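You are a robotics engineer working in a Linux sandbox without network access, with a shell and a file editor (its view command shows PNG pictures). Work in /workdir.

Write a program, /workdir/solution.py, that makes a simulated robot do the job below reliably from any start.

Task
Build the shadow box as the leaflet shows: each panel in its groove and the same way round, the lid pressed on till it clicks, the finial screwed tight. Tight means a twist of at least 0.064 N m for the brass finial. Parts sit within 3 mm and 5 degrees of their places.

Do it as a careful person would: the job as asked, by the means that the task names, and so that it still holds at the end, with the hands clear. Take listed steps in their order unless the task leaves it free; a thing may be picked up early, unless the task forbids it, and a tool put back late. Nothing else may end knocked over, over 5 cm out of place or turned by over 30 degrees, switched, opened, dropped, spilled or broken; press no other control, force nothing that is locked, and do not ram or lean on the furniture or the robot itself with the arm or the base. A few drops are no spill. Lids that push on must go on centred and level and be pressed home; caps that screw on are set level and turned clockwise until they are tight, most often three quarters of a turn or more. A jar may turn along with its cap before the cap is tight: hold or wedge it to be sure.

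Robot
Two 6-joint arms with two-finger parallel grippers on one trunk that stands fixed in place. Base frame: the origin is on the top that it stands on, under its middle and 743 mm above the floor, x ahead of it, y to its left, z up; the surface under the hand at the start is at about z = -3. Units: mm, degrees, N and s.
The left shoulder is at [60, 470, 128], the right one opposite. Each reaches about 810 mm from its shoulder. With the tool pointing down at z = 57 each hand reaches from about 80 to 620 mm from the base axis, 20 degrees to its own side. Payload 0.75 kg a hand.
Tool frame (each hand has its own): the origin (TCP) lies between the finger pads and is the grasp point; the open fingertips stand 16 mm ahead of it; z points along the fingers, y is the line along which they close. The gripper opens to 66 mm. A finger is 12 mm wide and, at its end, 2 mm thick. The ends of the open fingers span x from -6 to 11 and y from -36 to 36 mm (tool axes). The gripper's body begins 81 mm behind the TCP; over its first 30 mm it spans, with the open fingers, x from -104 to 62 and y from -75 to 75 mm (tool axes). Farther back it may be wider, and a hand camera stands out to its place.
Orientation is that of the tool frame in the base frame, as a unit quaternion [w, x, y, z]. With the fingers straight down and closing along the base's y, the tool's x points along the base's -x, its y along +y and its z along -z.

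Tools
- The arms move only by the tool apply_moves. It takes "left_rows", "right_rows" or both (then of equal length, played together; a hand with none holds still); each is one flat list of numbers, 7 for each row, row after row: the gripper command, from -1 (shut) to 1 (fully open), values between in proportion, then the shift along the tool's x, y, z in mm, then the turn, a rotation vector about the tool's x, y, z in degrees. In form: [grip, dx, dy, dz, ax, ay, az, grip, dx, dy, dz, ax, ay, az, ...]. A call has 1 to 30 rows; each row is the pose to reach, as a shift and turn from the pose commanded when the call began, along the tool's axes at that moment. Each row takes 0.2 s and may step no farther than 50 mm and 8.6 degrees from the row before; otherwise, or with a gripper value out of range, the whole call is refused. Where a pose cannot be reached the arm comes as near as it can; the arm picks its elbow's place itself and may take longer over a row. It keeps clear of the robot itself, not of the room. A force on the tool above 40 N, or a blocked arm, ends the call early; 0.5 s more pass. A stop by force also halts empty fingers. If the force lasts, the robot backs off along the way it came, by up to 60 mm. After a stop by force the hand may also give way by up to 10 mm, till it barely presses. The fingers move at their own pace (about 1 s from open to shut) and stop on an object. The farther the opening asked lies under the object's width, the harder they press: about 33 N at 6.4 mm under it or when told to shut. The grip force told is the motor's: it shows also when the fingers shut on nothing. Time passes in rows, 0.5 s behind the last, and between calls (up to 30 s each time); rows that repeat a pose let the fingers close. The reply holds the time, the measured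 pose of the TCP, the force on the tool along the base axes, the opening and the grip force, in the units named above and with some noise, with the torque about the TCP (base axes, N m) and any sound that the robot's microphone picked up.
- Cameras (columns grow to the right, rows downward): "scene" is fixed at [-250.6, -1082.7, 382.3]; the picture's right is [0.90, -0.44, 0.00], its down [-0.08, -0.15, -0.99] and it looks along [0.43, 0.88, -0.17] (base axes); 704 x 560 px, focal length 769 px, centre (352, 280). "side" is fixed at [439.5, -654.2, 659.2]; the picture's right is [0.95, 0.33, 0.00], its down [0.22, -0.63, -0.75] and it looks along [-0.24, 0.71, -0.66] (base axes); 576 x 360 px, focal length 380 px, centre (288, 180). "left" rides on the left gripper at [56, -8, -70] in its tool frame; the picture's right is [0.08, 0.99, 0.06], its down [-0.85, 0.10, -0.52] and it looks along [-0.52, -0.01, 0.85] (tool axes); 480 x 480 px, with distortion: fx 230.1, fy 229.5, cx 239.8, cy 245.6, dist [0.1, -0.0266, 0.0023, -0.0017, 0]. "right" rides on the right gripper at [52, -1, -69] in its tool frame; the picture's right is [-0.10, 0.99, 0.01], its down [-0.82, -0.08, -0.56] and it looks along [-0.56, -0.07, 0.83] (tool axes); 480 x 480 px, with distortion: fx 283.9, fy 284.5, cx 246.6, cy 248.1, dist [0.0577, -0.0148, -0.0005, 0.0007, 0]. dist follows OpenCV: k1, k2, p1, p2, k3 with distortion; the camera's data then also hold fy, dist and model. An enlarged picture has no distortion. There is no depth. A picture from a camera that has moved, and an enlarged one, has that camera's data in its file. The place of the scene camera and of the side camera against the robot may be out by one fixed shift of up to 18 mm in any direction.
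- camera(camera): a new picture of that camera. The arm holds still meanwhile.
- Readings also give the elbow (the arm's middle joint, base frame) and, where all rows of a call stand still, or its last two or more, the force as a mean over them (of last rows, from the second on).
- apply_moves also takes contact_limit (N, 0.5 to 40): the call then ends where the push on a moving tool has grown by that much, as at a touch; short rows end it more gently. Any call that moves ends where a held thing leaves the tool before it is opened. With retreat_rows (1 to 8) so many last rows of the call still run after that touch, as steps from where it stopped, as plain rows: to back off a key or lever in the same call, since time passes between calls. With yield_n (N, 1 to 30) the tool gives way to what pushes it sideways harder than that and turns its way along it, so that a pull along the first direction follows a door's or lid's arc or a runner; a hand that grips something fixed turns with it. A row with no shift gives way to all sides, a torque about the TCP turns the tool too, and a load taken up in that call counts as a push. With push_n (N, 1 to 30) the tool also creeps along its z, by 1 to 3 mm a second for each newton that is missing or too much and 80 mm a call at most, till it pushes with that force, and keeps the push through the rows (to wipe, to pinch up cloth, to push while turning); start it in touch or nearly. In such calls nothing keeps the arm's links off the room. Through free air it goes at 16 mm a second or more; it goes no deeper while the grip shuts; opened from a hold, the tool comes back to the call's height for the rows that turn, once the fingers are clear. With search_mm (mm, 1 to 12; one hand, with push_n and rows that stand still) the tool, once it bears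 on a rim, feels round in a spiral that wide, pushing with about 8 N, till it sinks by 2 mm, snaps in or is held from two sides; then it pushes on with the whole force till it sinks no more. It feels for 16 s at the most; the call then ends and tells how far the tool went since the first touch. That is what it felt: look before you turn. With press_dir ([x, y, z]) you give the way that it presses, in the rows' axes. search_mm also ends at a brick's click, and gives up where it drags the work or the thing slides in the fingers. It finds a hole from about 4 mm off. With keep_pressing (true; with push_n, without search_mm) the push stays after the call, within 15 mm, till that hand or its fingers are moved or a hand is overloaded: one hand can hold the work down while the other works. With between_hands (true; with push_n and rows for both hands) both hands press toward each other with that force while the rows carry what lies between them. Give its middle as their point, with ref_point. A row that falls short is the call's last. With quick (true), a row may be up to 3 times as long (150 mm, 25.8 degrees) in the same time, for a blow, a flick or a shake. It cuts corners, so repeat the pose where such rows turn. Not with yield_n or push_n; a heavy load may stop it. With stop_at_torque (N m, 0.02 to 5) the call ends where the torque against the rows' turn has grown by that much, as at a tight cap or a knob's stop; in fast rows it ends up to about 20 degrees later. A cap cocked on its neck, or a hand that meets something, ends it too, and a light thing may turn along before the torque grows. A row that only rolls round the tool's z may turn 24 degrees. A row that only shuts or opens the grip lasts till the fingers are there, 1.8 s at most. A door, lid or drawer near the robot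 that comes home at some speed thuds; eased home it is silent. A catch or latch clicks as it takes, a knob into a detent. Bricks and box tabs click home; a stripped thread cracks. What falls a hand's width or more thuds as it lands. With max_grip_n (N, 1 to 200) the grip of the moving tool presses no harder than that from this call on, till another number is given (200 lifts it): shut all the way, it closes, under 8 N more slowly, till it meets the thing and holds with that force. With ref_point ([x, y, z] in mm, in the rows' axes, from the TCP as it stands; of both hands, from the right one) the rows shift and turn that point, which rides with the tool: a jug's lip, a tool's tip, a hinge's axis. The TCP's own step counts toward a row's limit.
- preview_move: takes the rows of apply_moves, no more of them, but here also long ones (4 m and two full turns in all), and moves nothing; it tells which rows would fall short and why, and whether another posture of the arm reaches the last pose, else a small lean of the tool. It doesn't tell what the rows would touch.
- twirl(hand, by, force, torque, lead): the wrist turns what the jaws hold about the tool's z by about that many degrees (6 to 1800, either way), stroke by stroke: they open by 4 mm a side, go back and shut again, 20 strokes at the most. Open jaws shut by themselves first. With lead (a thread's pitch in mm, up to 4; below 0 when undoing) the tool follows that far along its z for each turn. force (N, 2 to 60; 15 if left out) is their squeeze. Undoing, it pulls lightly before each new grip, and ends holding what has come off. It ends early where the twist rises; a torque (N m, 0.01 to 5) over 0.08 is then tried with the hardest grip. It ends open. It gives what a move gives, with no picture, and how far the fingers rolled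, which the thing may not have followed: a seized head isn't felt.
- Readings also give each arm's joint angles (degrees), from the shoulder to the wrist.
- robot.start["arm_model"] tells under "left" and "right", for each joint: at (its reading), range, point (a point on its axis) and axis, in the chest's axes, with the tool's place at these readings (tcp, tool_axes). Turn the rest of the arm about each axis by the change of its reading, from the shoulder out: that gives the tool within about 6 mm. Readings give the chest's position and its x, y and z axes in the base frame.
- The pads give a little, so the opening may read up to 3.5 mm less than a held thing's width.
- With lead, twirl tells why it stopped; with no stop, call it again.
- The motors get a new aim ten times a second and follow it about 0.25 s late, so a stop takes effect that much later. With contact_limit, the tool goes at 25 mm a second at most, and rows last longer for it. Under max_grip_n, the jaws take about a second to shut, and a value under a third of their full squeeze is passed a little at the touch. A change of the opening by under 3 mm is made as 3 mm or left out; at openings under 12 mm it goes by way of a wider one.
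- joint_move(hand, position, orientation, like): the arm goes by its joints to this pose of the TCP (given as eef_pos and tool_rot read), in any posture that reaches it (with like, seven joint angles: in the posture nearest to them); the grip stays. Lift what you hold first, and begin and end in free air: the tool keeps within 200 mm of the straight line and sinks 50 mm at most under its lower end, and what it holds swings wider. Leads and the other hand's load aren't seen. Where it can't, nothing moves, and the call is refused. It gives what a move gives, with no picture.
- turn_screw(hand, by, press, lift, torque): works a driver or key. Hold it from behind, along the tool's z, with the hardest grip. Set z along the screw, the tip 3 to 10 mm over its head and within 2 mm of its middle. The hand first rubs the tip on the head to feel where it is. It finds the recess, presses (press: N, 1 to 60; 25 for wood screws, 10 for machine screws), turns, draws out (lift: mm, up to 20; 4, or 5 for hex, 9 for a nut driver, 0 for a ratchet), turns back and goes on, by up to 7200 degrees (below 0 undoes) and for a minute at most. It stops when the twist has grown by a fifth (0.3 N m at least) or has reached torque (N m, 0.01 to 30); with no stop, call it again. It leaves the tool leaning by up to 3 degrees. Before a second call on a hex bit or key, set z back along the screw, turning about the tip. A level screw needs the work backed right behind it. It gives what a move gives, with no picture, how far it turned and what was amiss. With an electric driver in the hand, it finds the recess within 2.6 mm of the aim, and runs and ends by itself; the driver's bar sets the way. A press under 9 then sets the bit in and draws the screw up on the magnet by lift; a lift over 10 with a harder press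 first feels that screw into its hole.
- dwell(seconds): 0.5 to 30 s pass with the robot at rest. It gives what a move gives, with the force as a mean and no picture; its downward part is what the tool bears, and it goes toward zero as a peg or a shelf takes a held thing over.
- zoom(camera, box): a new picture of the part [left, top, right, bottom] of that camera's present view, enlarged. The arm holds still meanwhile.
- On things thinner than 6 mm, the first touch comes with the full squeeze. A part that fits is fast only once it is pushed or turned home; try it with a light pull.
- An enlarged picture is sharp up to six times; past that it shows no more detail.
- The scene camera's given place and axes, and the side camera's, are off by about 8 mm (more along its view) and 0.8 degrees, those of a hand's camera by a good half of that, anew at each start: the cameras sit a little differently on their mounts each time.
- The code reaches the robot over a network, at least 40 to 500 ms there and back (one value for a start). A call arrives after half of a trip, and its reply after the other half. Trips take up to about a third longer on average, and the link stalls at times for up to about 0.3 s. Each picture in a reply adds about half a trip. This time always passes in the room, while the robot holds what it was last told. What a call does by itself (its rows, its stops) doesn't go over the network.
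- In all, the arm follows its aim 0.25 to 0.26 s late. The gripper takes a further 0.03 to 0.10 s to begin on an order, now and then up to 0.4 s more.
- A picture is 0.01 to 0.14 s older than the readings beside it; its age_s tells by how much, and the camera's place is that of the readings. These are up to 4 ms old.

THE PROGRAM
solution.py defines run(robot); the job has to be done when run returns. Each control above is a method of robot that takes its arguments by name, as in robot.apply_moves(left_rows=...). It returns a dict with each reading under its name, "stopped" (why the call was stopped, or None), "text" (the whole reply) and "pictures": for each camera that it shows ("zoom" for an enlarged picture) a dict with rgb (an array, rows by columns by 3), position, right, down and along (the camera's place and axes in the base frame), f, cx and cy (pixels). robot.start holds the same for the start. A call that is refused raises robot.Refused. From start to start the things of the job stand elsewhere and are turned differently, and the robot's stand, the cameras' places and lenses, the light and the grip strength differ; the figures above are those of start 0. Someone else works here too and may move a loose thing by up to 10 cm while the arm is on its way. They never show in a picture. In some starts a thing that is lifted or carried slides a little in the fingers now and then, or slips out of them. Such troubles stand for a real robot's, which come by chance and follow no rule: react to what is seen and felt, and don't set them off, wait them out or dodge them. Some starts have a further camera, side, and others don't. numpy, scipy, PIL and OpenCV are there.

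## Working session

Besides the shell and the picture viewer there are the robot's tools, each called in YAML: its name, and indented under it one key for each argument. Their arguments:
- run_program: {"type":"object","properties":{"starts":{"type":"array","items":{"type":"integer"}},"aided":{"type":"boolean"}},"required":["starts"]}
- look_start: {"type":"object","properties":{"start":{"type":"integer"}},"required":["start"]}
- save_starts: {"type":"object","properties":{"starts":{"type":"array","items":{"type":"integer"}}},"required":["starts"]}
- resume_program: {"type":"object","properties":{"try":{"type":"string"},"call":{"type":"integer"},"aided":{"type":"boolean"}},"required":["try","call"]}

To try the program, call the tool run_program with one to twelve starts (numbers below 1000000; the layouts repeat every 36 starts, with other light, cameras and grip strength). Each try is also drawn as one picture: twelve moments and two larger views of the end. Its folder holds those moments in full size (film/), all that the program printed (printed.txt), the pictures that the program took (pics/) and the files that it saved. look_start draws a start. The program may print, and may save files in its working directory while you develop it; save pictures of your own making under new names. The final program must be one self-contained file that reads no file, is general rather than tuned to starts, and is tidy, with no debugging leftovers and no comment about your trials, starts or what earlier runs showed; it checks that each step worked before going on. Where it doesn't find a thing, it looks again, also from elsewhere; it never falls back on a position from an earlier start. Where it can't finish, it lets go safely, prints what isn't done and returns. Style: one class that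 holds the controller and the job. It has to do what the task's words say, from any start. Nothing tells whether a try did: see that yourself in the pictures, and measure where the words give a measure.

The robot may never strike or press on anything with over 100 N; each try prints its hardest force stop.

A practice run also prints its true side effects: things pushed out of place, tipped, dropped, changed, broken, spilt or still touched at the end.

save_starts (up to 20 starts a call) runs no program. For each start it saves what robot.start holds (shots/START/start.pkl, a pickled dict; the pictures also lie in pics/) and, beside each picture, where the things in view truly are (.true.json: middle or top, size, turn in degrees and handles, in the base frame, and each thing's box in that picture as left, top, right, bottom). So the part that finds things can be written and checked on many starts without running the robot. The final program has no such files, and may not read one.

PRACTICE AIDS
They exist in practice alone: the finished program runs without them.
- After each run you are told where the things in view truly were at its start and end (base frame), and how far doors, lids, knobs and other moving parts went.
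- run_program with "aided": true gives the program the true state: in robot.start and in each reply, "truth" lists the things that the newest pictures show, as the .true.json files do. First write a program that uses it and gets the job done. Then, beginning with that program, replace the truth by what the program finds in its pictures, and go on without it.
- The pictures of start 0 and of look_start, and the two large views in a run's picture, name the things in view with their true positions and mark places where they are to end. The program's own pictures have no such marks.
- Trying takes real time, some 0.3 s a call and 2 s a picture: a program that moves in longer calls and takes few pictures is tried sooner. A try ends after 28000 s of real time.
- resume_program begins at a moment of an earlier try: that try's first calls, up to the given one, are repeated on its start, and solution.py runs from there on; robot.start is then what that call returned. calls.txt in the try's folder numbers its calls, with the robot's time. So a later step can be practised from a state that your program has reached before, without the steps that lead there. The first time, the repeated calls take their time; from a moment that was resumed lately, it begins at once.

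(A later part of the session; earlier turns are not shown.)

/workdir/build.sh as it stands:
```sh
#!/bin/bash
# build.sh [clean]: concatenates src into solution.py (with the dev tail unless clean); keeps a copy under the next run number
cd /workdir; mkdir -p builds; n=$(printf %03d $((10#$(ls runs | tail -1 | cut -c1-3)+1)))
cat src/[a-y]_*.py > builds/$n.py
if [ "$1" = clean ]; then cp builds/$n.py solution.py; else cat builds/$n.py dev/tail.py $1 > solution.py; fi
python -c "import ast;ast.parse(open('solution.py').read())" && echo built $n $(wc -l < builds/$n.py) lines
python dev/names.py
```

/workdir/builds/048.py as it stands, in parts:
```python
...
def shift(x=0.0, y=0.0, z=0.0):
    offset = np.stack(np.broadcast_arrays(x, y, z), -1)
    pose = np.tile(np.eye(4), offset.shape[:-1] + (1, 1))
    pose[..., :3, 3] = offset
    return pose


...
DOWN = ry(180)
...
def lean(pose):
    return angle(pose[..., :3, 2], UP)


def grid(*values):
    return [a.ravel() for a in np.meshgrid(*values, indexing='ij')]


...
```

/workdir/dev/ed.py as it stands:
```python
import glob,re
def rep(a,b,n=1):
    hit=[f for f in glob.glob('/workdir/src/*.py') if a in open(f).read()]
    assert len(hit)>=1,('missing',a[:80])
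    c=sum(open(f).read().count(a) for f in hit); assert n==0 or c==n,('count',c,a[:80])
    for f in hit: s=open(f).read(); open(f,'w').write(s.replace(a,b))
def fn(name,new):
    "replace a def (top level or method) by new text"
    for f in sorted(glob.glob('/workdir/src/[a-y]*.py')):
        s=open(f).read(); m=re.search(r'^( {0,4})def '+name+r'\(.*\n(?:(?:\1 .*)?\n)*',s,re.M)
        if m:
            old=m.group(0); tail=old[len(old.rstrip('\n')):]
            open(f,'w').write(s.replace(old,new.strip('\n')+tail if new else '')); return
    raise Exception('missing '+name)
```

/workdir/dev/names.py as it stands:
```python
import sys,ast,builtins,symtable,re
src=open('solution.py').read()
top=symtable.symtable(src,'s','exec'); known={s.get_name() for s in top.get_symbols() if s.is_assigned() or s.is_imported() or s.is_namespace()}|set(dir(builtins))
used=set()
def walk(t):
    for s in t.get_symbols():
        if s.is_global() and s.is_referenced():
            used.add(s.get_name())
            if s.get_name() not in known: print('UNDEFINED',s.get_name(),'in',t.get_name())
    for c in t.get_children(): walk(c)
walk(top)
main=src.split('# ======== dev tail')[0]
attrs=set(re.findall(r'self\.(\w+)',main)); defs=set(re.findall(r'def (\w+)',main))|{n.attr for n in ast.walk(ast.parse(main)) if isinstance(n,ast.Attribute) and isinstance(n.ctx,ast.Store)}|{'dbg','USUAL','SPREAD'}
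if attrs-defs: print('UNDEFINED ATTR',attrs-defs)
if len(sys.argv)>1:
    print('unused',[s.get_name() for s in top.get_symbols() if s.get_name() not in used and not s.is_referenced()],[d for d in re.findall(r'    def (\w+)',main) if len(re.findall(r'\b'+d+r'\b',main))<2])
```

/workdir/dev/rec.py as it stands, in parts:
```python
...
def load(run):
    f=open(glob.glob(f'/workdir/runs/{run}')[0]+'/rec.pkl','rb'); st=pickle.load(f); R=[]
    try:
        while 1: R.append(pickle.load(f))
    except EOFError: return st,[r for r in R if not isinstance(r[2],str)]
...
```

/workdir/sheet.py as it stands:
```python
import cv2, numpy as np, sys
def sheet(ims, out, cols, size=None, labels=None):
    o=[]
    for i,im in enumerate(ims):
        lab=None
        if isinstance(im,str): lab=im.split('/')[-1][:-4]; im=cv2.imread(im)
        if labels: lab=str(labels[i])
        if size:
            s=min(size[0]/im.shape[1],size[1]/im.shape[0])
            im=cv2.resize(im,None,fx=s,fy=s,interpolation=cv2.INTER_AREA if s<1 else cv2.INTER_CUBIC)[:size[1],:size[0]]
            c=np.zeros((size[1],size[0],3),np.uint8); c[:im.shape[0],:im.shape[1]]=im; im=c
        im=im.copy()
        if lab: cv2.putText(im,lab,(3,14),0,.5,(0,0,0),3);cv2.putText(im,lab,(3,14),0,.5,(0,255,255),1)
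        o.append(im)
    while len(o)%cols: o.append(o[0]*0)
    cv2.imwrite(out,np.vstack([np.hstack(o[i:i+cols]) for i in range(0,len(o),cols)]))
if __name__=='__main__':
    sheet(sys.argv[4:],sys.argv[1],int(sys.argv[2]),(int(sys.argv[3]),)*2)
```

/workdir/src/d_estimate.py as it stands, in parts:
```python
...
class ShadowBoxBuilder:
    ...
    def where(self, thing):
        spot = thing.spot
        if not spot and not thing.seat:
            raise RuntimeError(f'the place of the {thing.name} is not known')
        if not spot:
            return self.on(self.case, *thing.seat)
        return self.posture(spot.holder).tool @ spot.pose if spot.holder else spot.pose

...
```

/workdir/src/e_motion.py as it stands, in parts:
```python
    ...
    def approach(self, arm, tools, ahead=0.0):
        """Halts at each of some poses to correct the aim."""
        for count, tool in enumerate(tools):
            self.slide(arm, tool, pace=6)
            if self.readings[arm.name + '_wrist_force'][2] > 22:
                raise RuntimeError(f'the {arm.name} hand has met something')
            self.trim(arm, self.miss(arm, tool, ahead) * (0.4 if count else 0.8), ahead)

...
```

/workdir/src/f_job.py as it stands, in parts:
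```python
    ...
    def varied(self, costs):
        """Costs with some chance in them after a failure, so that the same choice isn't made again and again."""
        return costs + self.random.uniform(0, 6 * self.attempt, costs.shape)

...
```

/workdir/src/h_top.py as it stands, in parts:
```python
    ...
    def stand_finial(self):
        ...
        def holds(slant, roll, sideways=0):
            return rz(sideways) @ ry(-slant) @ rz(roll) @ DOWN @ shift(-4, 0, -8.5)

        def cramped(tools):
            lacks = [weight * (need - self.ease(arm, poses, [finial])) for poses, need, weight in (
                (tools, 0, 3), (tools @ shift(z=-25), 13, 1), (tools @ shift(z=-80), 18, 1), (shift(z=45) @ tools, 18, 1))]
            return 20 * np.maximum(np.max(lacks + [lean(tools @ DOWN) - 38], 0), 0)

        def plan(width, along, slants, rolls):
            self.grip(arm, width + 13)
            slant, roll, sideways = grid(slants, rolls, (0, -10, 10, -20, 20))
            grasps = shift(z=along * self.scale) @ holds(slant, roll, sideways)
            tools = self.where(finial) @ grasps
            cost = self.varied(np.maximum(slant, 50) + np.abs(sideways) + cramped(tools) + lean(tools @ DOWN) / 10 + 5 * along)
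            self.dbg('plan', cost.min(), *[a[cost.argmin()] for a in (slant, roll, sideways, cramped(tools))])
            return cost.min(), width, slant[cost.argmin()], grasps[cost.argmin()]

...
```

resume_program:
  try: "047_start207"
  call: 489

```text
start 207: the program ran to its end; ended at 1133 s after 86 calls; force stops 0; side effects: shadow finial is still touched; picture: runs/048_start207/film.png
truly, at the start (base frame, mm): grooved case middle [242.0, 0.0, 49.0], turned -90.0 degrees; sky panel middle [292.0, 249.0, 46.0], turned 101.0 degrees; hills panel middle [213.0, 233.0, 46.0], turned 101.0 degrees; village panel middle [311.0, -249.0, 46.0], turned 85.0 degrees; forest panel middle [252.0, 241.0, 46.0], turned 101.0 degrees; stag panel middle [211.0, -241.0, 46.0], turned 85.0 degrees; clear pane middle [261.0, -245.0, 46.0], turned 85.0 degrees; gabled lid middle [119.0, -216.0, 32.0], turned -58.0 degrees; brass finial middle [167.0, 348.0, 2.0], turned 45.0 degrees; shadow box leaflet middle [480.0, -84.0, 124.0], turned -92.0 degrees; slotted board middle [236.0, -243.0, 0.0], turned -95.0 degrees; panel board middle [208.0, 232.0, 0.0], turned -79.0 degrees
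truly, at the end (base frame, mm): grooved case middle [199.0, 6.0, 49.0], turned 1.0 degrees; sky panel middle [199.0, 34.0, 55.0], turned 1.0 degrees; hills panel middle [200.0, 23.0, 55.0], turned 1.0 degrees; village panel middle [200.0, 12.0, 55.0], turned 1.0 degrees; forest panel middle [200.0, 1.0, 55.0], turned 1.0 degrees; stag panel middle [199.0, -11.0, 55.0], turned 1.0 degrees; clear pane middle [199.0, -21.0, 55.0], turned -179.0 degrees; gabled lid middle [199.0, 6.0, 125.0], turned -179.0 degrees; brass finial middle [370.0, 407.0, 49.0], turned -74.0 degrees; panel board middle [207.0, 233.0, 0.0], turned -79.0 degrees; slotted board middle [236.0, -244.0, 0.0], turned -95.0 degrees; shadow box leaflet middle [480.0, -84.0, 124.0], turned -92.0 degrees
taken
```

```bash
cd /workdir && ./lg 048_start207 "stand_finial" 50 "zzz" | cut -c1-150; ./py - <<'EOF'
from rec import *
st,R=load('048_start207')
print([(n+490,o['left_wrist_force']) for n,(nm,k,o) in enumerate(R) if 'left_wrist_force' in o and np.abs(o['left_wrist_force']).max()>6])
EOF
```

```text
== 048_start207
[489] > stand_finial
[491] plan 309.74 90 0 10 208.74
[492] plan 224.65 90 270 10 88.65
[492] place [375 405 2.2] 0.59
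[492] > pick left finial
[496] see 496 l finial 0.98 104 [0.3 -0.1 0 0 -0.1 0.1] m 0.10
[501] approach [-0.2 -0.1 -0.2 -0.1] [0.3 -0.1 0.1 0.] [-0.3 0.1 0 -0.] [-0.5 0.2 3.7 -0.1]
[502] grip 29.30
[506] approach [-0.4 0.8 0.7 0.2] [0.3 0.2 0 0.2]
[509] > find finial
[525] see 522 l finial 1.00 117 [-0.1 0 -0.2 -0.2 0.4 0.1] m 0.08
[525] see 525 l finial 0.78 116 [1.3 0 3.3 1.6 0.6 -0.6] m 1.52
[525] > stand_finial
[526] plan 57.59 54 0 0 0.00
[527] plan 125.01 90 90 0 0.00
[528] place [375 405 3.] 2.15
[528] > pick left finial
[532] see 532 l finial 0.99 106 [0.1 -0.4 -0.5 0.1 0 -0.6] m 0.69
[537] approach [0.4 0.6 2.3 0.3] [-0.8 -0.2 -0.1 0.1] [0.1 -0.6 0 0.1] [0.3 -0.4 0.8 -0.]
[538] grip 18.30
[543] approach [1.3 0.2 1.6 0.3] [0 0.3 0 -0.2]
[546] > find finial
[563] see 563 l finial 0.87 139 [0.3 0.3 0.5 0.1 0.8 0.3] m 0.02
[563] see 560 l finial 0.87 132 [-0.1 -0.2 0.3 -0.1 -0.2 0.1] m 0.47
[563] > pick left finial
[568] see 568 l finial 0.84 136 [-0.2 -0.6 -0.1 0 0.1 -0.] m 0.10
[573] approach [-0.7 -1.2 0.6 0.4] [0.6 -0.1 0 0.] [0.7 -0.2 0.7 0.1] [0.1 -0.1 0.5 0.1]
[574] grip 18.60
[(501, [-1.4, 3.6, 21.4]), (502, [1.6, -0.4, 7.4])]
```

```bash
cd /workdir && cat > v/e.py <<'EOF'
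from ed import *
rep("'_wrist_force'][2] > 22:","'_wrist_force'][2] > 27:")
rep("""            slant, roll, sideways = grid(slants, rolls, (0, -10, 10, -20, 20))
            grasps = shift(z=along * self.scale) @ holds(slant, roll, sideways)
            tools = self.where(finial) @ grasps
            cost = self.varied(np.maximum(slant, 50) + np.abs(sideways) + cramped(tools) + lean(tools @ DOWN) / 10 + 5 * along)
""","""            slant, roll, sideways, back = grid(slants, rolls, (0, -10, 10, -20, 20), (0, 2.5))
            grasps = shift(z=along * self.scale) @ holds(slant, roll, sideways) @ shift(z=-back)
            tools = self.where(finial) @ grasps
            cost = self.varied(np.maximum(slant, 50) + np.abs(sideways) + 5 * along + 15 * back + cramped(tools)
                               + lean(tools @ DOWN) / 10)
""")
rep("(slant, roll, sideways, cramped(tools))","(slant, roll, sideways, back, cramped(tools))")
EOF
./py v/e.py; ./build.sh
```

```text
built 049 2036 lines
```

run_program:
  starts: [216,217,218,219,220,221,222,223,224,225,226,227]

```text
start 216: the program ran to its end; ended at 1382 s after 680 calls; force stops 0; side effects: none; picture: runs/049_start216/film.png
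truly, at the start (base frame, mm): grooved case middle [210.0, -29.0, 51.0], turned -51.0 degrees; sky panel middle [403.0, -266.0, 48.0], turned 97.0 degrees; hills panel middle [280.0, 269.0, 48.0], turned -94.0 degrees; village panel middle [375.0, 262.0, 48.0], turned 86.0 degrees; forest panel middle [365.0, -270.0, 48.0], turned 97.0 degrees; stag panel middle [327.0, -275.0, 48.0], turned -83.0 degrees; clear pane middle [328.0, 266.0, 48.0], turned 86.0 degrees; gabled lid middle [275.0, -294.0, 37.0], turned 97.0 degrees; brass finial middle [155.0, 252.0, 6.0], turned 120.0 degrees; slotted board middle [304.0, 267.0, 4.0], turned -94.0 degrees; shadow box leaflet middle [540.0, 2.0, 129.0], turned -91.0 degrees; panel board middle [322.0, -275.0, 4.0], turned -83.0 degrees
truly, at the end (base frame, mm): grooved case middle [187.0, 2.0, 51.0], turned -178.0 degrees; sky panel middle [188.0, -24.0, 57.0], turned -178.0 degrees; hills panel middle [187.0, -13.0, 57.0], turned -178.0 degrees; village panel middle [188.0, -3.0, 57.0], turned -178.0 degrees; forest panel middle [187.0, 7.0, 57.0], turned -178.0 degrees; stag panel middle [186.0, 18.0, 57.0], turned -178.0 degrees; clear pane middle [186.0, 28.0, 57.0], turned 2.0 degrees; gabled lid middle [187.0, 2.0, 124.0], turned 2.0 degrees; brass finial middle [187.0, 2.0, 156.0], turned -27.0 degrees; slotted board middle [300.0, 270.0, 4.0], turned -94.0 degrees; panel board middle [321.0, -276.0, 4.0], turned -83.0 degrees
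fit the stag panel: the stag panel did not enter its groove
The shadow box is built.

start 217: the program ran to its end; ended at 1836 s after 872 calls; force stops 0; side effects: none; picture: runs/049_start217/film.png
truly, at the start (base frame, mm): grooved case middle [233.0, 30.0, 52.0], turned -94.0 degrees; sky panel middle [350.0, 234.0, 49.0], turned -106.0 degrees; hills panel middle [306.0, 246.0, 49.0], turned -106.0 degrees; village panel middle [300.0, -273.0, 49.0], turned -95.0 degrees; forest panel middle [263.0, -270.0, 49.0], turned -95.0 degrees; stag panel middle [395.0, 222.0, 49.0], turned -105.0 degrees; clear pane middle [337.0, -276.0, 49.0], turned -95.0 degrees; gabled lid middle [176.0, -279.0, 37.0], turned -91.0 degrees; brass finial middle [193.0, 302.0, 8.0], turned -11.0 degrees; shadow box leaflet middle [519.0, -102.0, 131.0], turned -104.0 degrees; slotted board middle [328.0, 240.0, 6.0], turned -105.0 degrees; panel board middle [259.0, -269.0, 6.0], turned -95.0 degrees
truly, at the end (base frame, mm): grooved case middle [199.0, 4.0, 52.0], turned -1.0 degrees; sky panel middle [199.0, 29.0, 58.0], turned -1.0 degrees; hills panel middle [199.0, 19.0, 58.0], turned -1.0 degrees; village panel middle [199.0, 10.0, 58.0], turned -1.0 degrees; forest panel middle [199.0, -1.0, 58.0], turned -1.0 degrees; stag panel middle [199.0, -11.0, 58.0], turned -1.0 degrees; clear pane middle [199.0, -21.0, 58.0], turned 179.0 degrees; gabled lid middle [199.0, 4.0, 123.0], turned 180.0 degrees; brass finial middle [199.0, 4.0, 154.0], turned -140.0 degrees; panel board middle [258.0, -270.0, 6.0], turned -95.0 degrees; slotted board middle [325.0, 242.0, 6.0], turned -106.0 degrees; shadow box leaflet middle [519.0, -102.0, 131.0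], turned -104.0 degrees
fit the hills panel: stopped in row 12 (left hand): the held thing left the tool; the commanded pose is now the measured one
set the finial on: stopped in row 7 (left hand): the held thing left the tool; the commanded pose is now the measured one
set the finial on: stopped in row 14 (left hand): the held thing left the tool; the commanded pose is now the measured one
set the finial on: the finial is no longer where it was
The shadow box is built.

start 218: the program ran to its end; ended at 1248 s after 612 calls; force stops 0; side effects: none; picture: runs/049_start218/film.png
truly, at the start (base frame, mm): grooved case middle [160.0, 20.0, 48.0], turned -82.0 degrees; sky panel middle [156.0, -214.0, 45.0], turned -94.0 degrees; hills panel middle [192.0, 299.0, 45.0], turned -68.0 degrees; village panel middle [231.0, -219.0, 45.0], turned 86.0 degrees; forest panel middle [149.0, 281.0, 45.0], turned -68.0 degrees; stag panel middle [105.0, 263.0, 45.0], turned 112.0 degrees; clear pane middle [194.0, -217.0, 45.0], turned -94.0 degrees; gabled lid middle [66.0, -216.0, 34.0], turned 6.0 degrees; brass finial middle [41.0, 306.0, 18.0], turned 68.0 degrees; four-hook tree half middle [290.0, -780.0, 94.0], turned -89.0 degrees; two-hook tree half middle [213.0, -761.0, 99.0], turned -89.0 degrees; shadow box leaflet middle [403.0, 128.0, 127.0], turned -96.0 degrees; slotted board middle [127.0, 272.0, 2.0], turned -68.0 degrees; tree board middle [252.0, -765.0, 2.0], turned -89.0 degrees; panel board middle [152.0, -214.0, 2.0], turned -94.0 degrees
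truly, at the end (base frame, mm): grooved case middle [168.0, -8.0, 48.0], turned 1.0 degrees; sky panel middle [168.0, 18.0, 54.0], turned 1.0 degrees; hills panel middle [168.0, 8.0, 54.0], turned 1.0 degrees; village panel middle [168.0, -2.0, 54.0], turned 1.0 degrees; forest panel middle [168.0, -13.0, 54.0], turned 1.0 degrees; stag panel middle [169.0, -23.0, 54.0], turned 1.0 degrees; clear pane middle [169.0, -34.0, 54.0], turned -179.0 degrees; gabled lid middle [168.0, -8.0, 120.0], turned 1.0 degrees; brass finial middle [168.0, -8.0, 152.0], turned -167.0 degrees; shadow box leaflet middle [403.0, 128.0, 127.0], turned -96.0 degrees; panel board middle [150.0, -217.0, 2.0], turned -95.0 degrees; slotted board middle [125.0, 274.0, 2.0], turned -67.0 degrees
The shadow box is built.

start 219: the program ran to its end; ended at 1418 s after 640 calls; force stops 0; side effects: none; picture: runs/049_start219/film.png
truly, at the start (base frame, mm): grooved case middle [299.0, 51.0, 57.0], turned -28.0 degrees; sky panel middle [393.0, -177.0, 53.0], turned 97.0 degrees; hills panel middle [309.0, -188.0, 53.0], turned 97.0 degrees; village panel middle [332.0, 306.0, 53.0], turned 98.0 degrees; forest panel middle [351.0, -182.0, 53.0], turned 97.0 degrees; stag panel middle [227.0, 291.0, 53.0], turned 98.0 degrees; clear pane middle [279.0, 298.0, 53.0], turned 98.0 degrees; gabled lid middle [239.0, -291.0, 37.0], turned -58.0 degrees; brass finial middle [93.0, 286.0, 7.0], turned -171.0 degrees; panel board middle [304.0, -188.0, 5.0], turned -83.0 degrees; shadow box leaflet middle [521.0, 50.0, 129.0], turned -86.0 degrees; slotted board middle [253.0, 294.0, 5.0], turned -82.0 degrees
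truly, at the end (base frame, mm): grooved case middle [166.0, 7.0, 57.0], turned -179.0 degrees; sky panel middle [167.0, -22.0, 63.0], turned -179.0 degrees; hills panel middle [166.0, -11.0, 63.0], turned -179.0 degrees; village panel middle [166.0, 1.0, 63.0], turned -179.0 degrees; forest panel middle [166.0, 13.0, 63.0], turned -179.0 degrees; stag panel middle [165.0, 24.0, 63.0], turned -179.0 degrees; clear pane middle [166.0, 35.0, 63.0], turned -179.0 degrees; gabled lid middle [166.0, 7.0, 138.0], turned -179.0 degrees; brass finial middle [166.0, 7.0, 174.0], turned 7.0 degrees; slotted board middle [250.0, 295.0, 5.0], turned -82.0 degrees; panel board middle [303.0, -188.0, 5.0], turned -83.0 degrees; shadow box leaflet middle [521.0, 50.0, 129.0], turned -86.0 degrees
check the finial: the lid is not where it should be
The shadow box is built.

start 220: the program ran to its end; ended at 1596 s after 741 calls; force stops 0; side effects: none; picture: runs/049_start220/film.png
truly, at the start (base frame, mm): grooved case middle [226.0, -9.0, 52.0], turned 116.0 degrees; sky panel middle [308.0, -279.0, 49.0], turned 85.0 degrees; hills panel middle [233.0, -272.0, 49.0], turned 85.0 degrees; village panel middle [191.0, 264.0, 49.0], turned 54.0 degrees; forest panel middle [271.0, -275.0, 49.0], turned 85.0 degrees; stag panel middle [268.0, 210.0, 49.0], turned 54.0 degrees; clear pane middle [229.0, 237.0, 49.0], turned 54.0 degrees; gabled lid middle [152.0, -300.0, 37.0], turned -93.0 degrees; brass finial middle [116.0, 306.0, 12.0], turned 104.0 degrees; panel board middle [229.0, -272.0, 5.0], turned -95.0 degrees; slotted board middle [210.0, 251.0, 5.0], turned -126.0 degrees; shadow box leaflet middle [482.0, 6.0, 131.0], turned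 -91.0 degrees
truly, at the end (base frame, mm): grooved case middle [203.0, 3.0, 52.0], turned -179.0 degrees; sky panel middle [203.0, -22.0, 58.0], turned -179.0 degrees; hills panel middle [203.0, -12.0, 58.0], turned -179.0 degrees; village panel middle [202.0, -2.0, 58.0], turned -179.0 degrees; forest panel middle [202.0, 9.0, 58.0], turned -179.0 degrees; stag panel middle [202.0, 19.0, 58.0], turned -179.0 degrees; clear pane middle [202.0, 29.0, 58.0], turned 1.0 degrees; gabled lid middle [203.0, 3.0, 124.0], turned -179.0 degrees; brass finial middle [203.0, 3.0, 155.0], turned 98.0 degrees; panel board middle [227.0, -272.0, 5.0], turned -95.0 degrees; slotted board middle [207.0, 254.0, 5.0], turned -125.0 degrees; shadow box leaflet middle [482.0, 6.0, 131.0], turned -91.0 degrees
bring the case within reach: the case is not between the fingers
set the finial on: the finial is no longer where it was
The shadow box is built.

start 221: the program ran to its end; ended at 2959 s after 1183 calls; force stops 0; side effects: none; picture: runs/049_start221/film.png
truly, at the start (base frame, mm): grooved case middle [321.0, 47.0, 54.0], turned -68.0 degrees; sky panel middle [337.0, -286.0, 51.0], turned 60.0 degrees; hills panel middle [266.0, -245.0, 51.0], turned 60.0 degrees; village panel middle [322.0, 322.0, 51.0], turned 105.0 degrees; forest panel middle [372.0, 336.0, 51.0], turned -75.0 degrees; stag panel middle [421.0, 349.0, 51.0], turned 105.0 degrees; clear pane middle [302.0, -266.0, 51.0], turned -120.0 degrees; gabled lid middle [172.0, -200.0, 39.0], turned 57.0 degrees; brass finial middle [192.0, 337.0, 5.0], turned -147.0 degrees; panel board middle [262.0, -242.0, 4.0], turned -120.0 degrees; shadow box leaflet middle [543.0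, 8.0, 128.0], turned -96.0 degrees; slotted board middle [347.0, 329.0, 4.0], turned -75.0 degrees
truly, at the end (base frame, mm): grooved case middle [160.0, -12.0, 54.0], turned 180.0 degrees; sky panel middle [161.0, -40.0, 61.0], turned 180.0 degrees; hills panel middle [161.0, -29.0, 61.0], turned 180.0 degrees; village panel middle [161.0, -18.0, 61.0], turned 180.0 degrees; forest panel middle [160.0, -6.0, 61.0], turned 180.0 degrees; stag panel middle [161.0, 5.0, 61.0], turned -180.0 degrees; clear pane middle [160.0, 16.0, 61.0], turned 180.0 degrees; gabled lid middle [160.0, -12.0, 134.0], turned 0.0 degrees; brass finial middle [160.0, -12.0, 168.0], turned 143.0 degrees; panel board middle [261.0, -243.0, 4.0], turned -121.0 degrees; slotted board middle [346.0, 329.0, 4.0], turned -75.0 degrees
find the case: the case was not seen well enough
find the case: the case was not seen well enough
find the case: the case was not seen well enough
find the parts: the sky panel does not show in a slot
find the parts: the sky panel does not show in a slot
fit the sky panel: the sky panel is no longer where it was
fit the hills panel: the hills panel is not where it should be
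fit the hills panel: stopped in row 10 (right hand): the held thing left the tool; the commanded pose is now the measured one
fit the clear pane: the clear pane is no longer where it was
press the lid on: stopped in row 12 (right hand): the held thing left the tool; the commanded pose is now the measured one
The shadow box is built.

start 222: the program ran to its end; ended at 1480 s after 749 calls; force stops 0; side effects: none; picture: runs/049_start222/film.png
truly, at the start (base frame, mm): grooved case middle [190.0, 18.0, 49.0], turned -147.0 degrees; sky panel middle [256.0, -304.0, 46.0], turned 40.0 degrees; hills panel middle [208.0, -246.0, 46.0], turned 40.0 degrees; village panel middle [237.0, 239.0, 46.0], turned -91.0 degrees; forest panel middle [232.0, -275.0, 46.0], turned 40.0 degrees; stag panel middle [191.0, 240.0, 46.0], turned 89.0 degrees; clear pane middle [284.0, 238.0, 46.0], turned 89.0 degrees; gabled lid middle [179.0, -196.0, 36.0], turned 36.0 degrees; brass finial middle [63.0, 313.0, 5.0], turned 52.0 degrees; shadow box leaflet middle [464.0, 53.0, 129.0], turned -88.0 degrees; slotted board middle [214.0, 239.0, 4.0], turned -91.0 degrees; panel board middle [205.0, -243.0, 4.0], turned -140.0 degrees
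truly, at the end (base frame, mm): grooved case middle [198.0, -1.0, 49.0], turned 179.0 degrees; sky panel middle [198.0, -27.0, 55.0], turned 179.0 degrees; hills panel middle [199.0, -16.0, 55.0], turned 179.0 degrees; village panel middle [198.0, -7.0, 55.0], turned 179.0 degrees; forest panel middle [199.0, 4.0, 55.0], turned 179.0 degrees; stag panel middle [198.0, 14.0, 55.0], turned 179.0 degrees; clear pane middle [199.0, 24.0, 55.0], turned 179.0 degrees; gabled lid middle [198.0, -1.0, 121.0], turned -1.0 degrees; brass finial middle [198.0, -1.0, 152.0], turned 84.0 degrees; slotted board middle [212.0, 243.0, 4.0], turned -91.0 degrees; panel board middle [203.0, -244.0, 4.0], turned -141.0 degrees; shadow box leaflet middle [464.0, 53.0, 129.0], turned -88.0 degrees
set the finial on: the finial is not between the fingers
set the finial on: there is no hold on the finial
The shadow box is built.

start 223: the program ran to its end; ended at 1301 s after 627 calls; force stops 0; side effects: none; picture: runs/049_start223/film.png
truly, at the start (base frame, mm): grooved case middle [239.0, 14.0, 59.0], turned -96.0 degrees; sky panel middle [240.0, -243.0, 56.0], turned -85.0 degrees; hills panel middle [282.0, -239.0, 56.0], turned 95.0 degrees; village panel middle [270.0, 252.0, 56.0], turned 87.0 degrees; forest panel middle [197.0, -246.0, 56.0], turned -85.0 degrees; stag panel middle [164.0, 258.0, 56.0], turned 87.0 degrees; clear pane middle [217.0, 255.0, 56.0], turned 87.0 degrees; gabled lid middle [132.0, -261.0, 44.0], turned 98.0 degrees; brass finial middle [31.0, 236.0, 9.0], turned 136.0 degrees; shadow box leaflet middle [463.0, 42.0, 131.0], turned -93.0 degrees; slotted board middle [191.0, 256.0, 7.0], turned -93.0 degrees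; panel board middle [192.0, -246.0, 7.0], turned -85.0 degrees
truly, at the end (base frame, mm): grooved case middle [198.0, 3.0, 59.0], turned -180.0 degrees; sky panel middle [197.0, -27.0, 66.0], turned 180.0 degrees; hills panel middle [197.0, -15.0, 66.0], turned -180.0 degrees; village panel middle [198.0, -3.0, 66.0], turned 180.0 degrees; forest panel middle [197.0, 9.0, 66.0], turned 180.0 degrees; stag panel middle [198.0, 20.0, 66.0], turned 180.0 degrees; clear pane middle [198.0, 32.0, 66.0], turned 0.0 degrees; gabled lid middle [198.0, 3.0, 141.0], turned 0.0 degrees; brass finial middle [198.0, 3.0, 177.0], turned 160.0 degrees; panel board middle [192.0, -247.0, 7.0], turned -85.0 degrees; slotted board middle [190.0, 257.0, 7.0], turned -93.0 degrees; shadow box leaflet middle [463.0, 42.0, 131.0], turned -93.0 degrees
The shadow box is built.

start 224: the program ran to its end; ended at 1765 s after 760 calls; force stops 0; side effects: none; picture: runs/049_start224/film.png
truly, at the start (base frame, mm): grooved case middle [282.0, -1.0, 52.0], turned 17.0 degrees; sky panel middle [324.0, 246.0, 49.0], turned -104.0 degrees; hills panel middle [363.0, 237.0, 49.0], turned -104.0 degrees; village panel middle [178.0, -252.0, 49.0], turned -99.0 degrees; forest panel middle [285.0, 256.0, 49.0], turned -104.0 degrees; stag panel middle [278.0, -268.0, 49.0], turned -99.0 degrees; clear pane middle [228.0, -260.0, 49.0], turned -99.0 degrees; gabled lid middle [425.0, 221.0, 37.0], turned -104.0 degrees; brass finial middle [230.0, 280.0, 5.0], turned -164.0 degrees; shadow box leaflet middle [520.0, -167.0, 127.0], turned -102.0 degrees; panel board middle [368.0, 235.0, 3.0], turned 76.0 degrees; slotted board middle [253.0, -264.0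, 3.0], turned 81.0 degrees
truly, at the end (base frame, mm): grooved case middle [193.0, -1.0, 52.0], turned 2.0 degrees; sky panel middle [193.0, 27.0, 59.0], turned 2.0 degrees; hills panel middle [193.0, 16.0, 59.0], turned 2.0 degrees; village panel middle [193.0, 5.0, 59.0], turned 2.0 degrees; forest panel middle [194.0, -6.0, 59.0], turned 2.0 degrees; stag panel middle [193.0, -17.0, 59.0], turned 2.0 degrees; clear pane middle [194.0, -29.0, 59.0], turned -178.0 degrees; gabled lid middle [193.0, -1.0, 130.0], turned 2.0 degrees; brass finial middle [193.0, -1.0, 164.0], turned -18.0 degrees; slotted board middle [251.0, -265.0, 3.0], turned 81.0 degrees; panel board middle [363.0, 238.0, 3.0], turned 77.0 degrees; shadow box leaflet middle [520.0, -167.0, 127.0], turned -102.0 degrees
bring the case within reach: stopped in row 4 (left hand): the held thing left the tool; the commanded pose is now the measured one
fit the hills panel: stopped in row 10 (left hand): the held thing left the tool; the commanded pose is now the measured one
The shadow box is built.

start 225: the program ran to its end; ended at 1479 s after 715 calls; force stops 0; side effects: none; picture: runs/049_start225/film.png
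truly, at the start (base frame, mm): grooved case middle [359.0, -19.0, 47.0], turned -92.0 degrees; sky panel middle [393.0, -258.0, 44.0], turned 82.0 degrees; hills panel middle [320.0, -248.0, 44.0], turned -98.0 degrees; village panel middle [462.0, 255.0, 44.0], turned 82.0 degrees; forest panel middle [357.0, -253.0, 44.0], turned 82.0 degrees; stag panel middle [370.0, 268.0, 44.0], turned 82.0 degrees; clear pane middle [416.0, 261.0, 44.0], turned 82.0 degrees; gabled lid middle [227.0, -315.0, 30.0], turned -104.0 degrees; brass finial middle [262.0, 337.0, 3.0], turned -17.0 degrees; slotted board middle [393.0, 265.0, 2.0], turned -98.0 degrees; panel board middle [315.0, -247.0, 2.0], turned -98.0 degrees; shadow box leaflet middle [596.0, -38.0, 127.0], turned -96.0 degrees
truly, at the end (base frame, mm): grooved case middle [200.0, 5.0, 47.0], turned 178.0 degrees; sky panel middle [200.0, -21.0, 53.0], turned 178.0 degrees; hills panel middle [200.0, -10.0, 53.0], turned 179.0 degrees; village panel middle [200.0, 0.0, 53.0], turned 178.0 degrees; forest panel middle [200.0, 10.0, 53.0], turned 178.0 degrees; stag panel middle [201.0, 21.0, 53.0], turned 178.0 degrees; clear pane middle [201.0, 30.0, 53.0], turned -2.0 degrees; gabled lid middle [200.0, 5.0, 118.0], turned 178.0 degrees; brass finial middle [200.0, 5.0, 150.0], turned 143.0 degrees; panel board middle [315.0, -248.0, 2.0], turned -98.0 degrees; slotted board middle [385.0, 268.0, 2.0], turned -98.0 degrees
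fit the village panel: stopped in row 10 (left hand): the held thing left the tool; the commanded pose is now the measured one
The shadow box is built.

start 226: the program ran to its end; ended at 1302 s after 630 calls; force stops 0; side effects: none; picture: runs/049_start226/film.png
truly, at the start (base frame, mm): grooved case middle [157.0, 38.0, 53.0], turned -104.0 degrees; sky panel middle [144.0, 275.0, 50.0], turned 105.0 degrees; hills panel middle [224.0, -233.0, 50.0], turned 88.0 degrees; village panel middle [262.0, -235.0, 50.0], turned -92.0 degrees; forest panel middle [191.0, 287.0, 50.0], turned -75.0 degrees; stag panel middle [237.0, 299.0, 50.0], turned 105.0 degrees; clear pane middle [301.0, -236.0, 50.0], turned 88.0 degrees; gabled lid middle [126.0, -273.0, 39.0], turned -136.0 degrees; brass finial middle [87.0, 268.0, 28.0], turned -19.0 degrees; shadow box leaflet middle [459.0, 14.0, 131.0], turned -80.0 degrees; panel board middle [219.0, -233.0, 6.0], turned -92.0 degrees; slotted board middle [167.0, 281.0, 6.0], turned -75.0 degrees
truly, at the end (base frame, mm): grooved case middle [197.0, 3.0, 53.0], turned 0.0 degrees; sky panel middle [197.0, 29.0, 59.0], turned 0.0 degrees; hills panel middle [197.0, 18.0, 59.0], turned 0.0 degrees; village panel middle [197.0, 8.0, 59.0], turned 0.0 degrees; forest panel middle [197.0, -3.0, 59.0], turned 0.0 degrees; stag panel middle [197.0, -13.0, 59.0], turned 0.0 degrees; clear pane middle [198.0, -24.0, 59.0], turned -180.0 degrees; gabled lid middle [197.0, 3.0, 126.0], turned -180.0 degrees; brass finial middle [197.0, 3.0, 159.0], turned -113.0 degrees; panel board middle [217.0, -235.0, 6.0], turned -92.0 degrees; slotted board middle [167.0, 283.0, 6.0], turned -75.0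 degrees; shadow box leaflet middle [459.0, 14.0, 131.0], turned -80.0 degrees
press the lid on: the lid did not go over the rim
The shadow box is built.

start 227: the program ran to its end; ended at 2315 s after 1095 calls; force stops 0; side effects: none; picture: runs/049_start227/film.png
truly, at the start (base frame, mm): grooved case middle [167.0, 10.0, 60.0], turned 170.0 degrees; sky panel middle [214.0, -289.0, 57.0], turned 76.0 degrees; hills panel middle [132.0, -268.0, 57.0], turned 76.0 degrees; village panel middle [277.0, 253.0, 57.0], turned 86.0 degrees; forest panel middle [173.0, -279.0, 57.0], turned 76.0 degrees; stag panel middle [171.0, 261.0, 57.0], turned -95.0 degrees; clear pane middle [224.0, 257.0, 57.0], turned 86.0 degrees; gabled lid middle [29.0, -223.0, 45.0], turned 102.0 degrees; brass finial middle [12.0, 243.0, 10.0], turned -167.0 degrees; shadow box leaflet middle [413.0, -22.0, 132.0], turned -93.0 degrees; panel board middle [127.0, -267.0, 8.0], turned -104.0 degrees; slotted board middle [197.0, 259.0, 8.0], turned -94.0 degrees
truly, at the end (base frame, mm): grooved case middle [180.0, 0.0, 60.0], turned -179.0 degrees; sky panel middle [180.0, -29.0, 67.0], turned -179.0 degrees; hills panel middle [179.0, -17.0, 67.0], turned -179.0 degrees; village panel middle [180.0, -6.0, 67.0], turned -179.0 degrees; forest panel middle [180.0, 6.0, 67.0], turned -179.0 degrees; stag panel middle [179.0, 18.0, 67.0], turned -179.0 degrees; clear pane middle [179.0, 30.0, 67.0], turned -179.0 degrees; gabled lid middle [180.0, 0.0, 142.0], turned 1.0 degrees; brass finial middle [180.0, 0.0, 182.0], turned -54.0 degrees; slotted board middle [197.0, 259.0, 8.0], turned -94.0 degrees; panel board middle [127.0, -267.0, 8.0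], turned -104.0 degrees; shadow box leaflet middle [413.0, -22.0, 132.0], turned -93.0 degrees
fit the hills panel: stopped in row 5 (right hand): the held thing left the tool; the commanded pose is now the measured one
fit the hills panel: stopped in row 5 (right hand): the held thing left the tool; the commanded pose is now the measured one
fit the forest panel: the forest panel is no longer where it was
set the finial on: stopped in row 9 (left hand): the held thing left the tool; the commanded pose is now the measured one
set the finial on: the finial is not where it should be
check the finial: the finial is not down on the gable
check the finial: the finial is not down on the gable
check the finial: the finial is not down on the gable
check the finial: the finial is not down on the gable
check the finial: the finial is not down on the gable
check the finial: the finial is not down on the gable
check the finial: the finial is not down on the gable
check the finial: the finial is not down on the gable
check the finial: the finial is not down on the gable
check the finial: the finial is not down on the gable
Not done: check the finial
```

```bash
cd /workdir && ./lg 049_start227 "> fit_finial" 300 "approach|> clear|> recover|FAIL (pick|stand)|see .* case" | cut -c1-140 | head -75
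```

```text
== 049_start227
[660] > fit_finial
[660] > stand_finial
[662] plan 57.57 54 0 0 0.00 0.00
[663] plan 136.00 90 90 -10 0.00 0.00
[664] place [350 430 9.8] 4.89
[664] > pick left finial
[669] see 669 l finial 0.99 133 [0.2 0 -0.4 0 -0.1 0.1] m 0.26
[675] grip 19.90
[676] TEXT ['stopped in row 9 (left hand): the held thing left the tool; the commanded pose is now the measured one']
[676] FAIL fit_finial stopped in row 9 (left hand): the held thing left the tool; the commanded pose is now the measured one
[688] > find finial
[707] see 707 l finial 0.98 127 [0 0 0 -0.3 -0.3 -0.1] m 0.09
[707] see 704 l finial 0.89 124 [-0.8 -0.7 2.3 -0.5 0.2 0.1] m 0.33
[708] > fit_finial
[708] > stand_finial
[709] plan 64.13 54 180 0 0.00 5.37
[710] plan 137.44 90 90 -10 0.00 0.00
[711] place [350 430 9.8] 4.86
[711] > pick left finial
[716] see 716 l finial 0.82 148 [-0.4 0.1 -0.3 0 0 -0.1] m 0.03
[722] grip 20.30
[730] > find finial
[746] see 746 l finial 0.98 123 [0.4 1.5 -1.4 0.5 0.5 0.9] m 0.27
[746] see 743 l finial 0.87 132 [-0.3 -1 2.6 -1.4 0.2 -0.5] m 2.37
[746] > stand_finial
[747] plan 109.82 84 180 0 0.00 21.69
[748] plan 148.09 90 270 -20 0.00 0.00
[749] place [375 430 9.] 0.84
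[749] > pick left finial
[753] see 753 l finial 0.89 136 [0.3 -0.5 0.1 -0.1 -0.1 -0.1] m 0.30
[759] grip 19.50
[766] > find finial
[783] see 783 l finial 1.00 127 [0 0 0 0.5 0.3 -0.1] m 0.12
[783] see 780 l finial 0.84 128 [-0.2 -0.4 1.1 -0.3 0 -0.1] m 0.39
[783] > stand_finial
[784] plan 63.12 54 180 0 0.00 0.00
[785] plan 148.06 90 270 -20 0.00 0.00
[786] place [350 430 9.9] 4.86
[786] > pick left finial
[791] see 791 l finial 0.80 149 [0.4 -0.2 0.5 -0.1 0.3 -0.2] m 0.41
[797] grip 19.90
[804] > find finial
[820] see 817 l finial 0.87 140 [-0.2 0 -0.1 1.1 -0.7 0.7] m 0.09
[820] see 820 l finial 0.85 140 [0.1 0 0.2 -0.5 0.3 -0.1] m 0.34
[820] > pick left finial
[824] see 824 l finial 0.86 140 [0.3 -0.3 0.2 -0.1 0.2 -0.2] m 0.25
[830] grip 20.30
[839] see 839 r lid 0.96 733 [-0.5 -0.4 1.1 -0.1 0.6 0.2] m 0.00
[839] see 839 r finial 0.89 77 [0.2 -2.2 0.8 0.6 0 -0.] m 1.65
[844] see 844 r lid 0.97 695 [0 0 0 0.1 -0.1 -0.] m 1.04
[844] see 844 r finial 0.75 56 [0.5 0.8 -0.3 -0.1 0 0.] m 0.44
[852] hover [0.7 -1.1 -1.5 -0.4] [-0.1 -0.7 1.4 -0.] [-0.9 -0.6 3.2 0.] [-1.3 -0.4 2.8 -0.] [0.7 0.2 -2.9 0.1] [0.4 0.8 2.2 0.2] [-0.4 0.9 -
[852] mark [0.2 -0.8 8.6]
[855] low [0.8 0.5 7.8]
[857] see 857 r lid 0.94 716 [-0.5 3.6 0 0.1 -0.1 0.8] m 0.01
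[857] see 857 r finial 0.77 71 [-0.1 0 0 6.4 -1 0.] m 0.60
[857] mark [0.2 3.1 7.8]
[864] see 864 r lid 0.96 699 [0 0.2 0.1 -0.3 0.2 0.3] m 0.00
[864] see 864 r finial 0.93 71 [0.3 0.8 0.8 2.9 -0.3 0.] m 1.17
[869] see 869 r lid 0.98 681 [-0.1 -0.2 -0.1 0.1 -0.1 -0.2] m 2.56
[869] MISS 869 r finial 0.58 59 [0 0 0 0 0 0.]
[869] FAIL fit_finial the finial is not where it should be
[883] > find finial
[901] see 898 l finial 0.86 140 [0 0 -0.1 0.1 0 0.] m 0.00
[901] see 901 l finial 0.86 140 [-0.2 0.2 0.6 -0.4 -0.1 -0.1] m 0.64
[902] > fit_finial
[902] > pick left finial
[907] see 907 l finial 0.86 144 [0.3 0.3 0.1 -0.1 0.1 -0.1] m 0.20
[913] grip 20.30
[921] see 921 r lid 0.97 689 [-0.6 -1 1.3 -0.1 0.7 0.5] m 0.00
[921] see 921 r finial 0.91 59 [0.4 -1.5 0.5 -0.3 0.2 -0.] m 0.40
[926] see 926 r lid 0.98 764 [-0.2 -0.2 -0.2 0.1 0 -0.1] m 2.17
[926] see 926 r finial 0.80 64 [0.1 0.2 -0.3 0.6 -0.2 0.] m 1.54
[928] hover [0.1 0.4 -1.6 0.2] [0.2 -0.2 -0.3 -0.1]
```

```bash
cd /workdir && ./lg 049_start227 "^.928" 300 "approach|> clear|> recover|FAIL (pick|stand)|see .* (case|lid)" | cut -c1-140 | head -75; ./py - <<'EOF'
from rec import *
st,R=load('049_start227')
print([(n+1) for n,(nm,k,o) in enumerate(R) if nm=='zoom' and n>926][:14])
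EOF
```

```text
== 049_start227
[928] hover [0.1 0.4 -1.6 0.2] [0.2 -0.2 -0.3 -0.1]
[928] mark [0.3 -0.3 9.7]
[930] low [-0.1 -0.1 5.9]
[932] see 932 r finial 0.70 68 [0 0.3 -0.4 0.5 -0.1 0.] m 0.06
[932] mark [-0.4 -0.4 5.9]
[932] > screw_finial
[933] rolled 0.05 [0.7 -1.9 3.3] [180.2 3.4 182.8]
[936] rolled 0.06 [0.7 -2.5 9.] [179.4 2.8 180.8]
[937] rolled 0.11 [0.3 -0.2 7.9] [179.6 3.6 180.2]
[949] snug [0 0 1.5 0.5 -0.5 0.5 -2.5 -3.5 -0.5 0.5 -3.5 -1.5 -2.5 -1.5] [-1.6 2.3 9.7]
[960] hover [0.1 0.2 1.8 -0.1] [0.4 0 -3.3 0.] [0.6 0.2 0.3 0.1]
[961] grip 19.90
[964] rolled 0.04 [0.2 0 9.8] [179.6 3.3 178.2]
[965] rolled 0.05 [-0.4 1.5 6.2] [180.2 3.4 177.8]
[967] rolled 0.09 [-0.5 0.3 8.6] [179.9 2.7 177.4]
[978] hover [0.6 -0.6 -1.6 0.1] [-0.4 0.8 2.6 0.1] [0 0.6 -0.8 0.1]
[979] grip 18.70
[983] TEXT ['stopped in row 18 (left hand): the torque grew by the amount asked; the commanded pose is now the measured one']
[995] snug [0 0 10 6 8 10 9 8 11 7 11.] [-1.1 2.5 10.4]
[998] > check_finial
[1001] see 1001 r finial 0.91 91 [-0.8 1.6 3.8 -0.3 0.1 0.2] m 0.24
[1001] seat [1 -1.1 3.6]
[1001] FAIL check_finial the finial is not down on the gable
[1010] > check_finial
[1014] see 1014 r finial 0.98 87 [-1.5 0.8 3.9 -0.5 0.5 0.] m 0.12
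[1014] seat [1.1 -1.4 3.5]
[1014] FAIL check_finial the finial is not down on the gable
[1020] > check_finial
[1024] see 1024 r finial 0.98 86 [-0.6 1.3 4.1 -0.3 0.4 0.1] m 0.15
[1024] seat [1.2 -1.7 3.4]
[1024] FAIL check_finial the finial is not down on the gable
[1030] > check_finial
[1034] see 1034 r finial 0.98 88 [-1.1 0.9 4.2 -0.4 0.5 0.1] m 0.15
[1034] seat [1.2 -1.5 3.4]
[1034] FAIL check_finial the finial is not down on the gable
[1040] > check_finial
[1044] see 1044 r finial 1.00 87 [-1 1.5 4.3 -0.4 0.3 0.1] m 0.23
[1044] seat [1.1 -1.6 3.3]
[1044] FAIL check_finial the finial is not down on the gable
[1050] > check_finial
[1054] see 1054 r finial 0.99 89 [-1 0.8 4.1 -0.4 0.4 0.1] m 0.18
[1054] seat [1.2 -1.7 3.4]
[1054] FAIL check_finial the finial is not down on the gable
[1060] > check_finial
[1064] see 1064 r finial 1.00 86 [-0.9 1.2 4 -0.4 0.4 0.1] m 0.14
[1064] seat [1.3 -1.6 3.4]
[1064] FAIL check_finial the finial is not down on the gable
[1070] > check_finial
[1074] see 1074 r finial 0.97 86 [-1 1.2 4.1 -0.4 0.5 0.1] m 0.18
[1074] seat [1.3 -1.7 3.4]
[1074] FAIL check_finial the finial is not down on the gable
[1080] > check_finial
[1084] see 1084 r finial 0.98 91 [-1 1.2 3.9 -0.2 0.3 0.2] m 0.30
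[1084] seat [1 -1.6 3.3]
[1084] FAIL check_finial the finial is not down on the gable
[1090] > check_finial
[1094] see 1094 r finial 0.99 89 [-0.7 1.6 3.7 -0.3 -0.2 0.3] m 0.45
[1094] seat [1.2 -2 3.]
[1094] FAIL check_finial the finial is not down on the gable
[1095] END
[932, 957, 975, 1001, 1009, 1014, 1019, 1024, 1029, 1034, 1039, 1044, 1049, 1054]
```

```bash
cd /workdir && ./py - <<'EOF'
from rec import *
import cv2
from sheet import sheet
st,R=load('049_start227'); ims=[]; L=[]
for n in 932,957,975,1001,1014:
    im=cv2.imdecode(R[n-1][2]['pictures']['zoom']['rgb'],1)[:,:,::-1]
    h=cv2.cvtColor(im.copy(),cv2.COLOR_BGR2HSV); m=cv2.blur(((h[...,0]>15)&(h[...,0]<30)&(h[...,1]>170)).astype('f4'),(31,31)); y,x=np.unravel_index(m.argmax(),m.shape)
    ims.append(cv2.resize(cv2.getRectSubPix(im.copy(),(170,170),(float(x),float(y))),(300,300),interpolation=cv2.INTER_CUBIC)); L.append(str(n))
sheet(ims,'/workdir/v/a.png',5,(300,300),L)
for n in list(range(933,940))+list(range(961,968))+list(range(979,996)):
    nm,k,o=R[n-1]; print(n,round(o['left_joint angles'][6]),o['left_wrist_force'],o['left_wrist_torque'],o['left_opening'],end=' | ')
EOF
```

```text
933 52 [0.7, -1.9, 3.3] [0.05, -0.02, 0.05] 20.3 | 934 51 [-0.1, 0.3, 7.8] [-0.09, -0.05, -0.01] 20.3 | 935 51 [-0.8, -0.5, 10.6] [-0.03, -0.08, -0.01] 20.3 | 936 -56 [0.7, -2.5, 9.0] [0.04, -0.01, 0.06] 18.7 | 937 -157 [0.3, -0.2, 7.9] [-0.05, -0.07, 0.11] 18.7 | 938 -158 [-0.2, 1.7, 7.9] [-0.04, -0.1, 0.07] 18.7 | 939 -160 [-0.4, 1.8, 8.5] [-0.12, -0.11, 0.06] 18.7 | 961 159 [0.7, -0.8, 1.2] [-0.04, 0.09, -0.03] 19.9 | 962 159 [0.1, 1.1, 7.8] [-0.01, -0.03, -0.01] 19.9 | 963 159 [1.0, -1.9, 11.0] [0.07, 0.01, -0.01] 19.9 | 964 52 [0.2, 0.0, 9.8] [-0.04, -0.04, 0.04] 18.7 | 965 -55 [-0.4, 1.5, 6.2] [-0.08, -0.08, 0.05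] 18.7 | 966 -55 [0.4, 1.9, 8.5] [-0.05, -0.08, 0.08] 18.7 | 967 -157 [-0.5, 0.3, 8.6] [0.0, -0.09, 0.09] 18.7 | 979 159 [1.1, -2.5, 0.0] [-0.03, 0.0, 0.04] 18.7 | 980 159 [-0.6, -1.0, 5.3] [-0.05, -0.05, 0.05] 18.7 | 981 159 [-0.6, 1.1, 7.3] [-0.03, -0.12, -0.01] 18.7 | 982 159 [-0.9, 0.9, 10.2] [-0.04, 0.0, 0.02] 18.7 | 983 55 [0.4, 2.9, -0.2] [-0.13, 0.09, -0.08] 18.7 | 984 55 [0.9, 0.5, 7.4] [0.02, 0.09, -0.1] 18.7 | 985 55 [-0.4, 2.4, 3.3] [-0.17, 0.06, -0.03] 18.7 | 986 55 [0.6, 2.0, 9.6] [-0.08, -0.02, 0.0] 18.7 | 987 54 [0.4, 3.7, 9.8] [-0.13, -0.03, 0.15] 18.7 | 988 53 [-0.6, 3.4, 10.7] [-0.19, -0.05, 0.11] 18.7 | 989 52 [-0.2, 3.9, 10.6] [-0.22, -0.02, 0.13] 18.7 | 990 51 [-0.2, 1.4, 12.4] [-0.01, 0.06, 0.15] 18.7 | 991 50 [0.3, 3.3, 11.8] [-0.07, 0.09, 0.14] 18.7 | 992 49 [-0.6, 2.3, 12.5] [-0.04, 0.07, 0.13] 18.7 | 993 47 [-0.6, 1.8, 12.1] [-0.03, 0.06, 0.16] 18.7 | 994 46 [-1.4, 1.8, 9.8] [-0.13, 0.01, 0.12] 18.7 | 995 45 [-1.1, 2.5, 10.4] [-0.19, 0.06, 0.16] 18.7 | 
```

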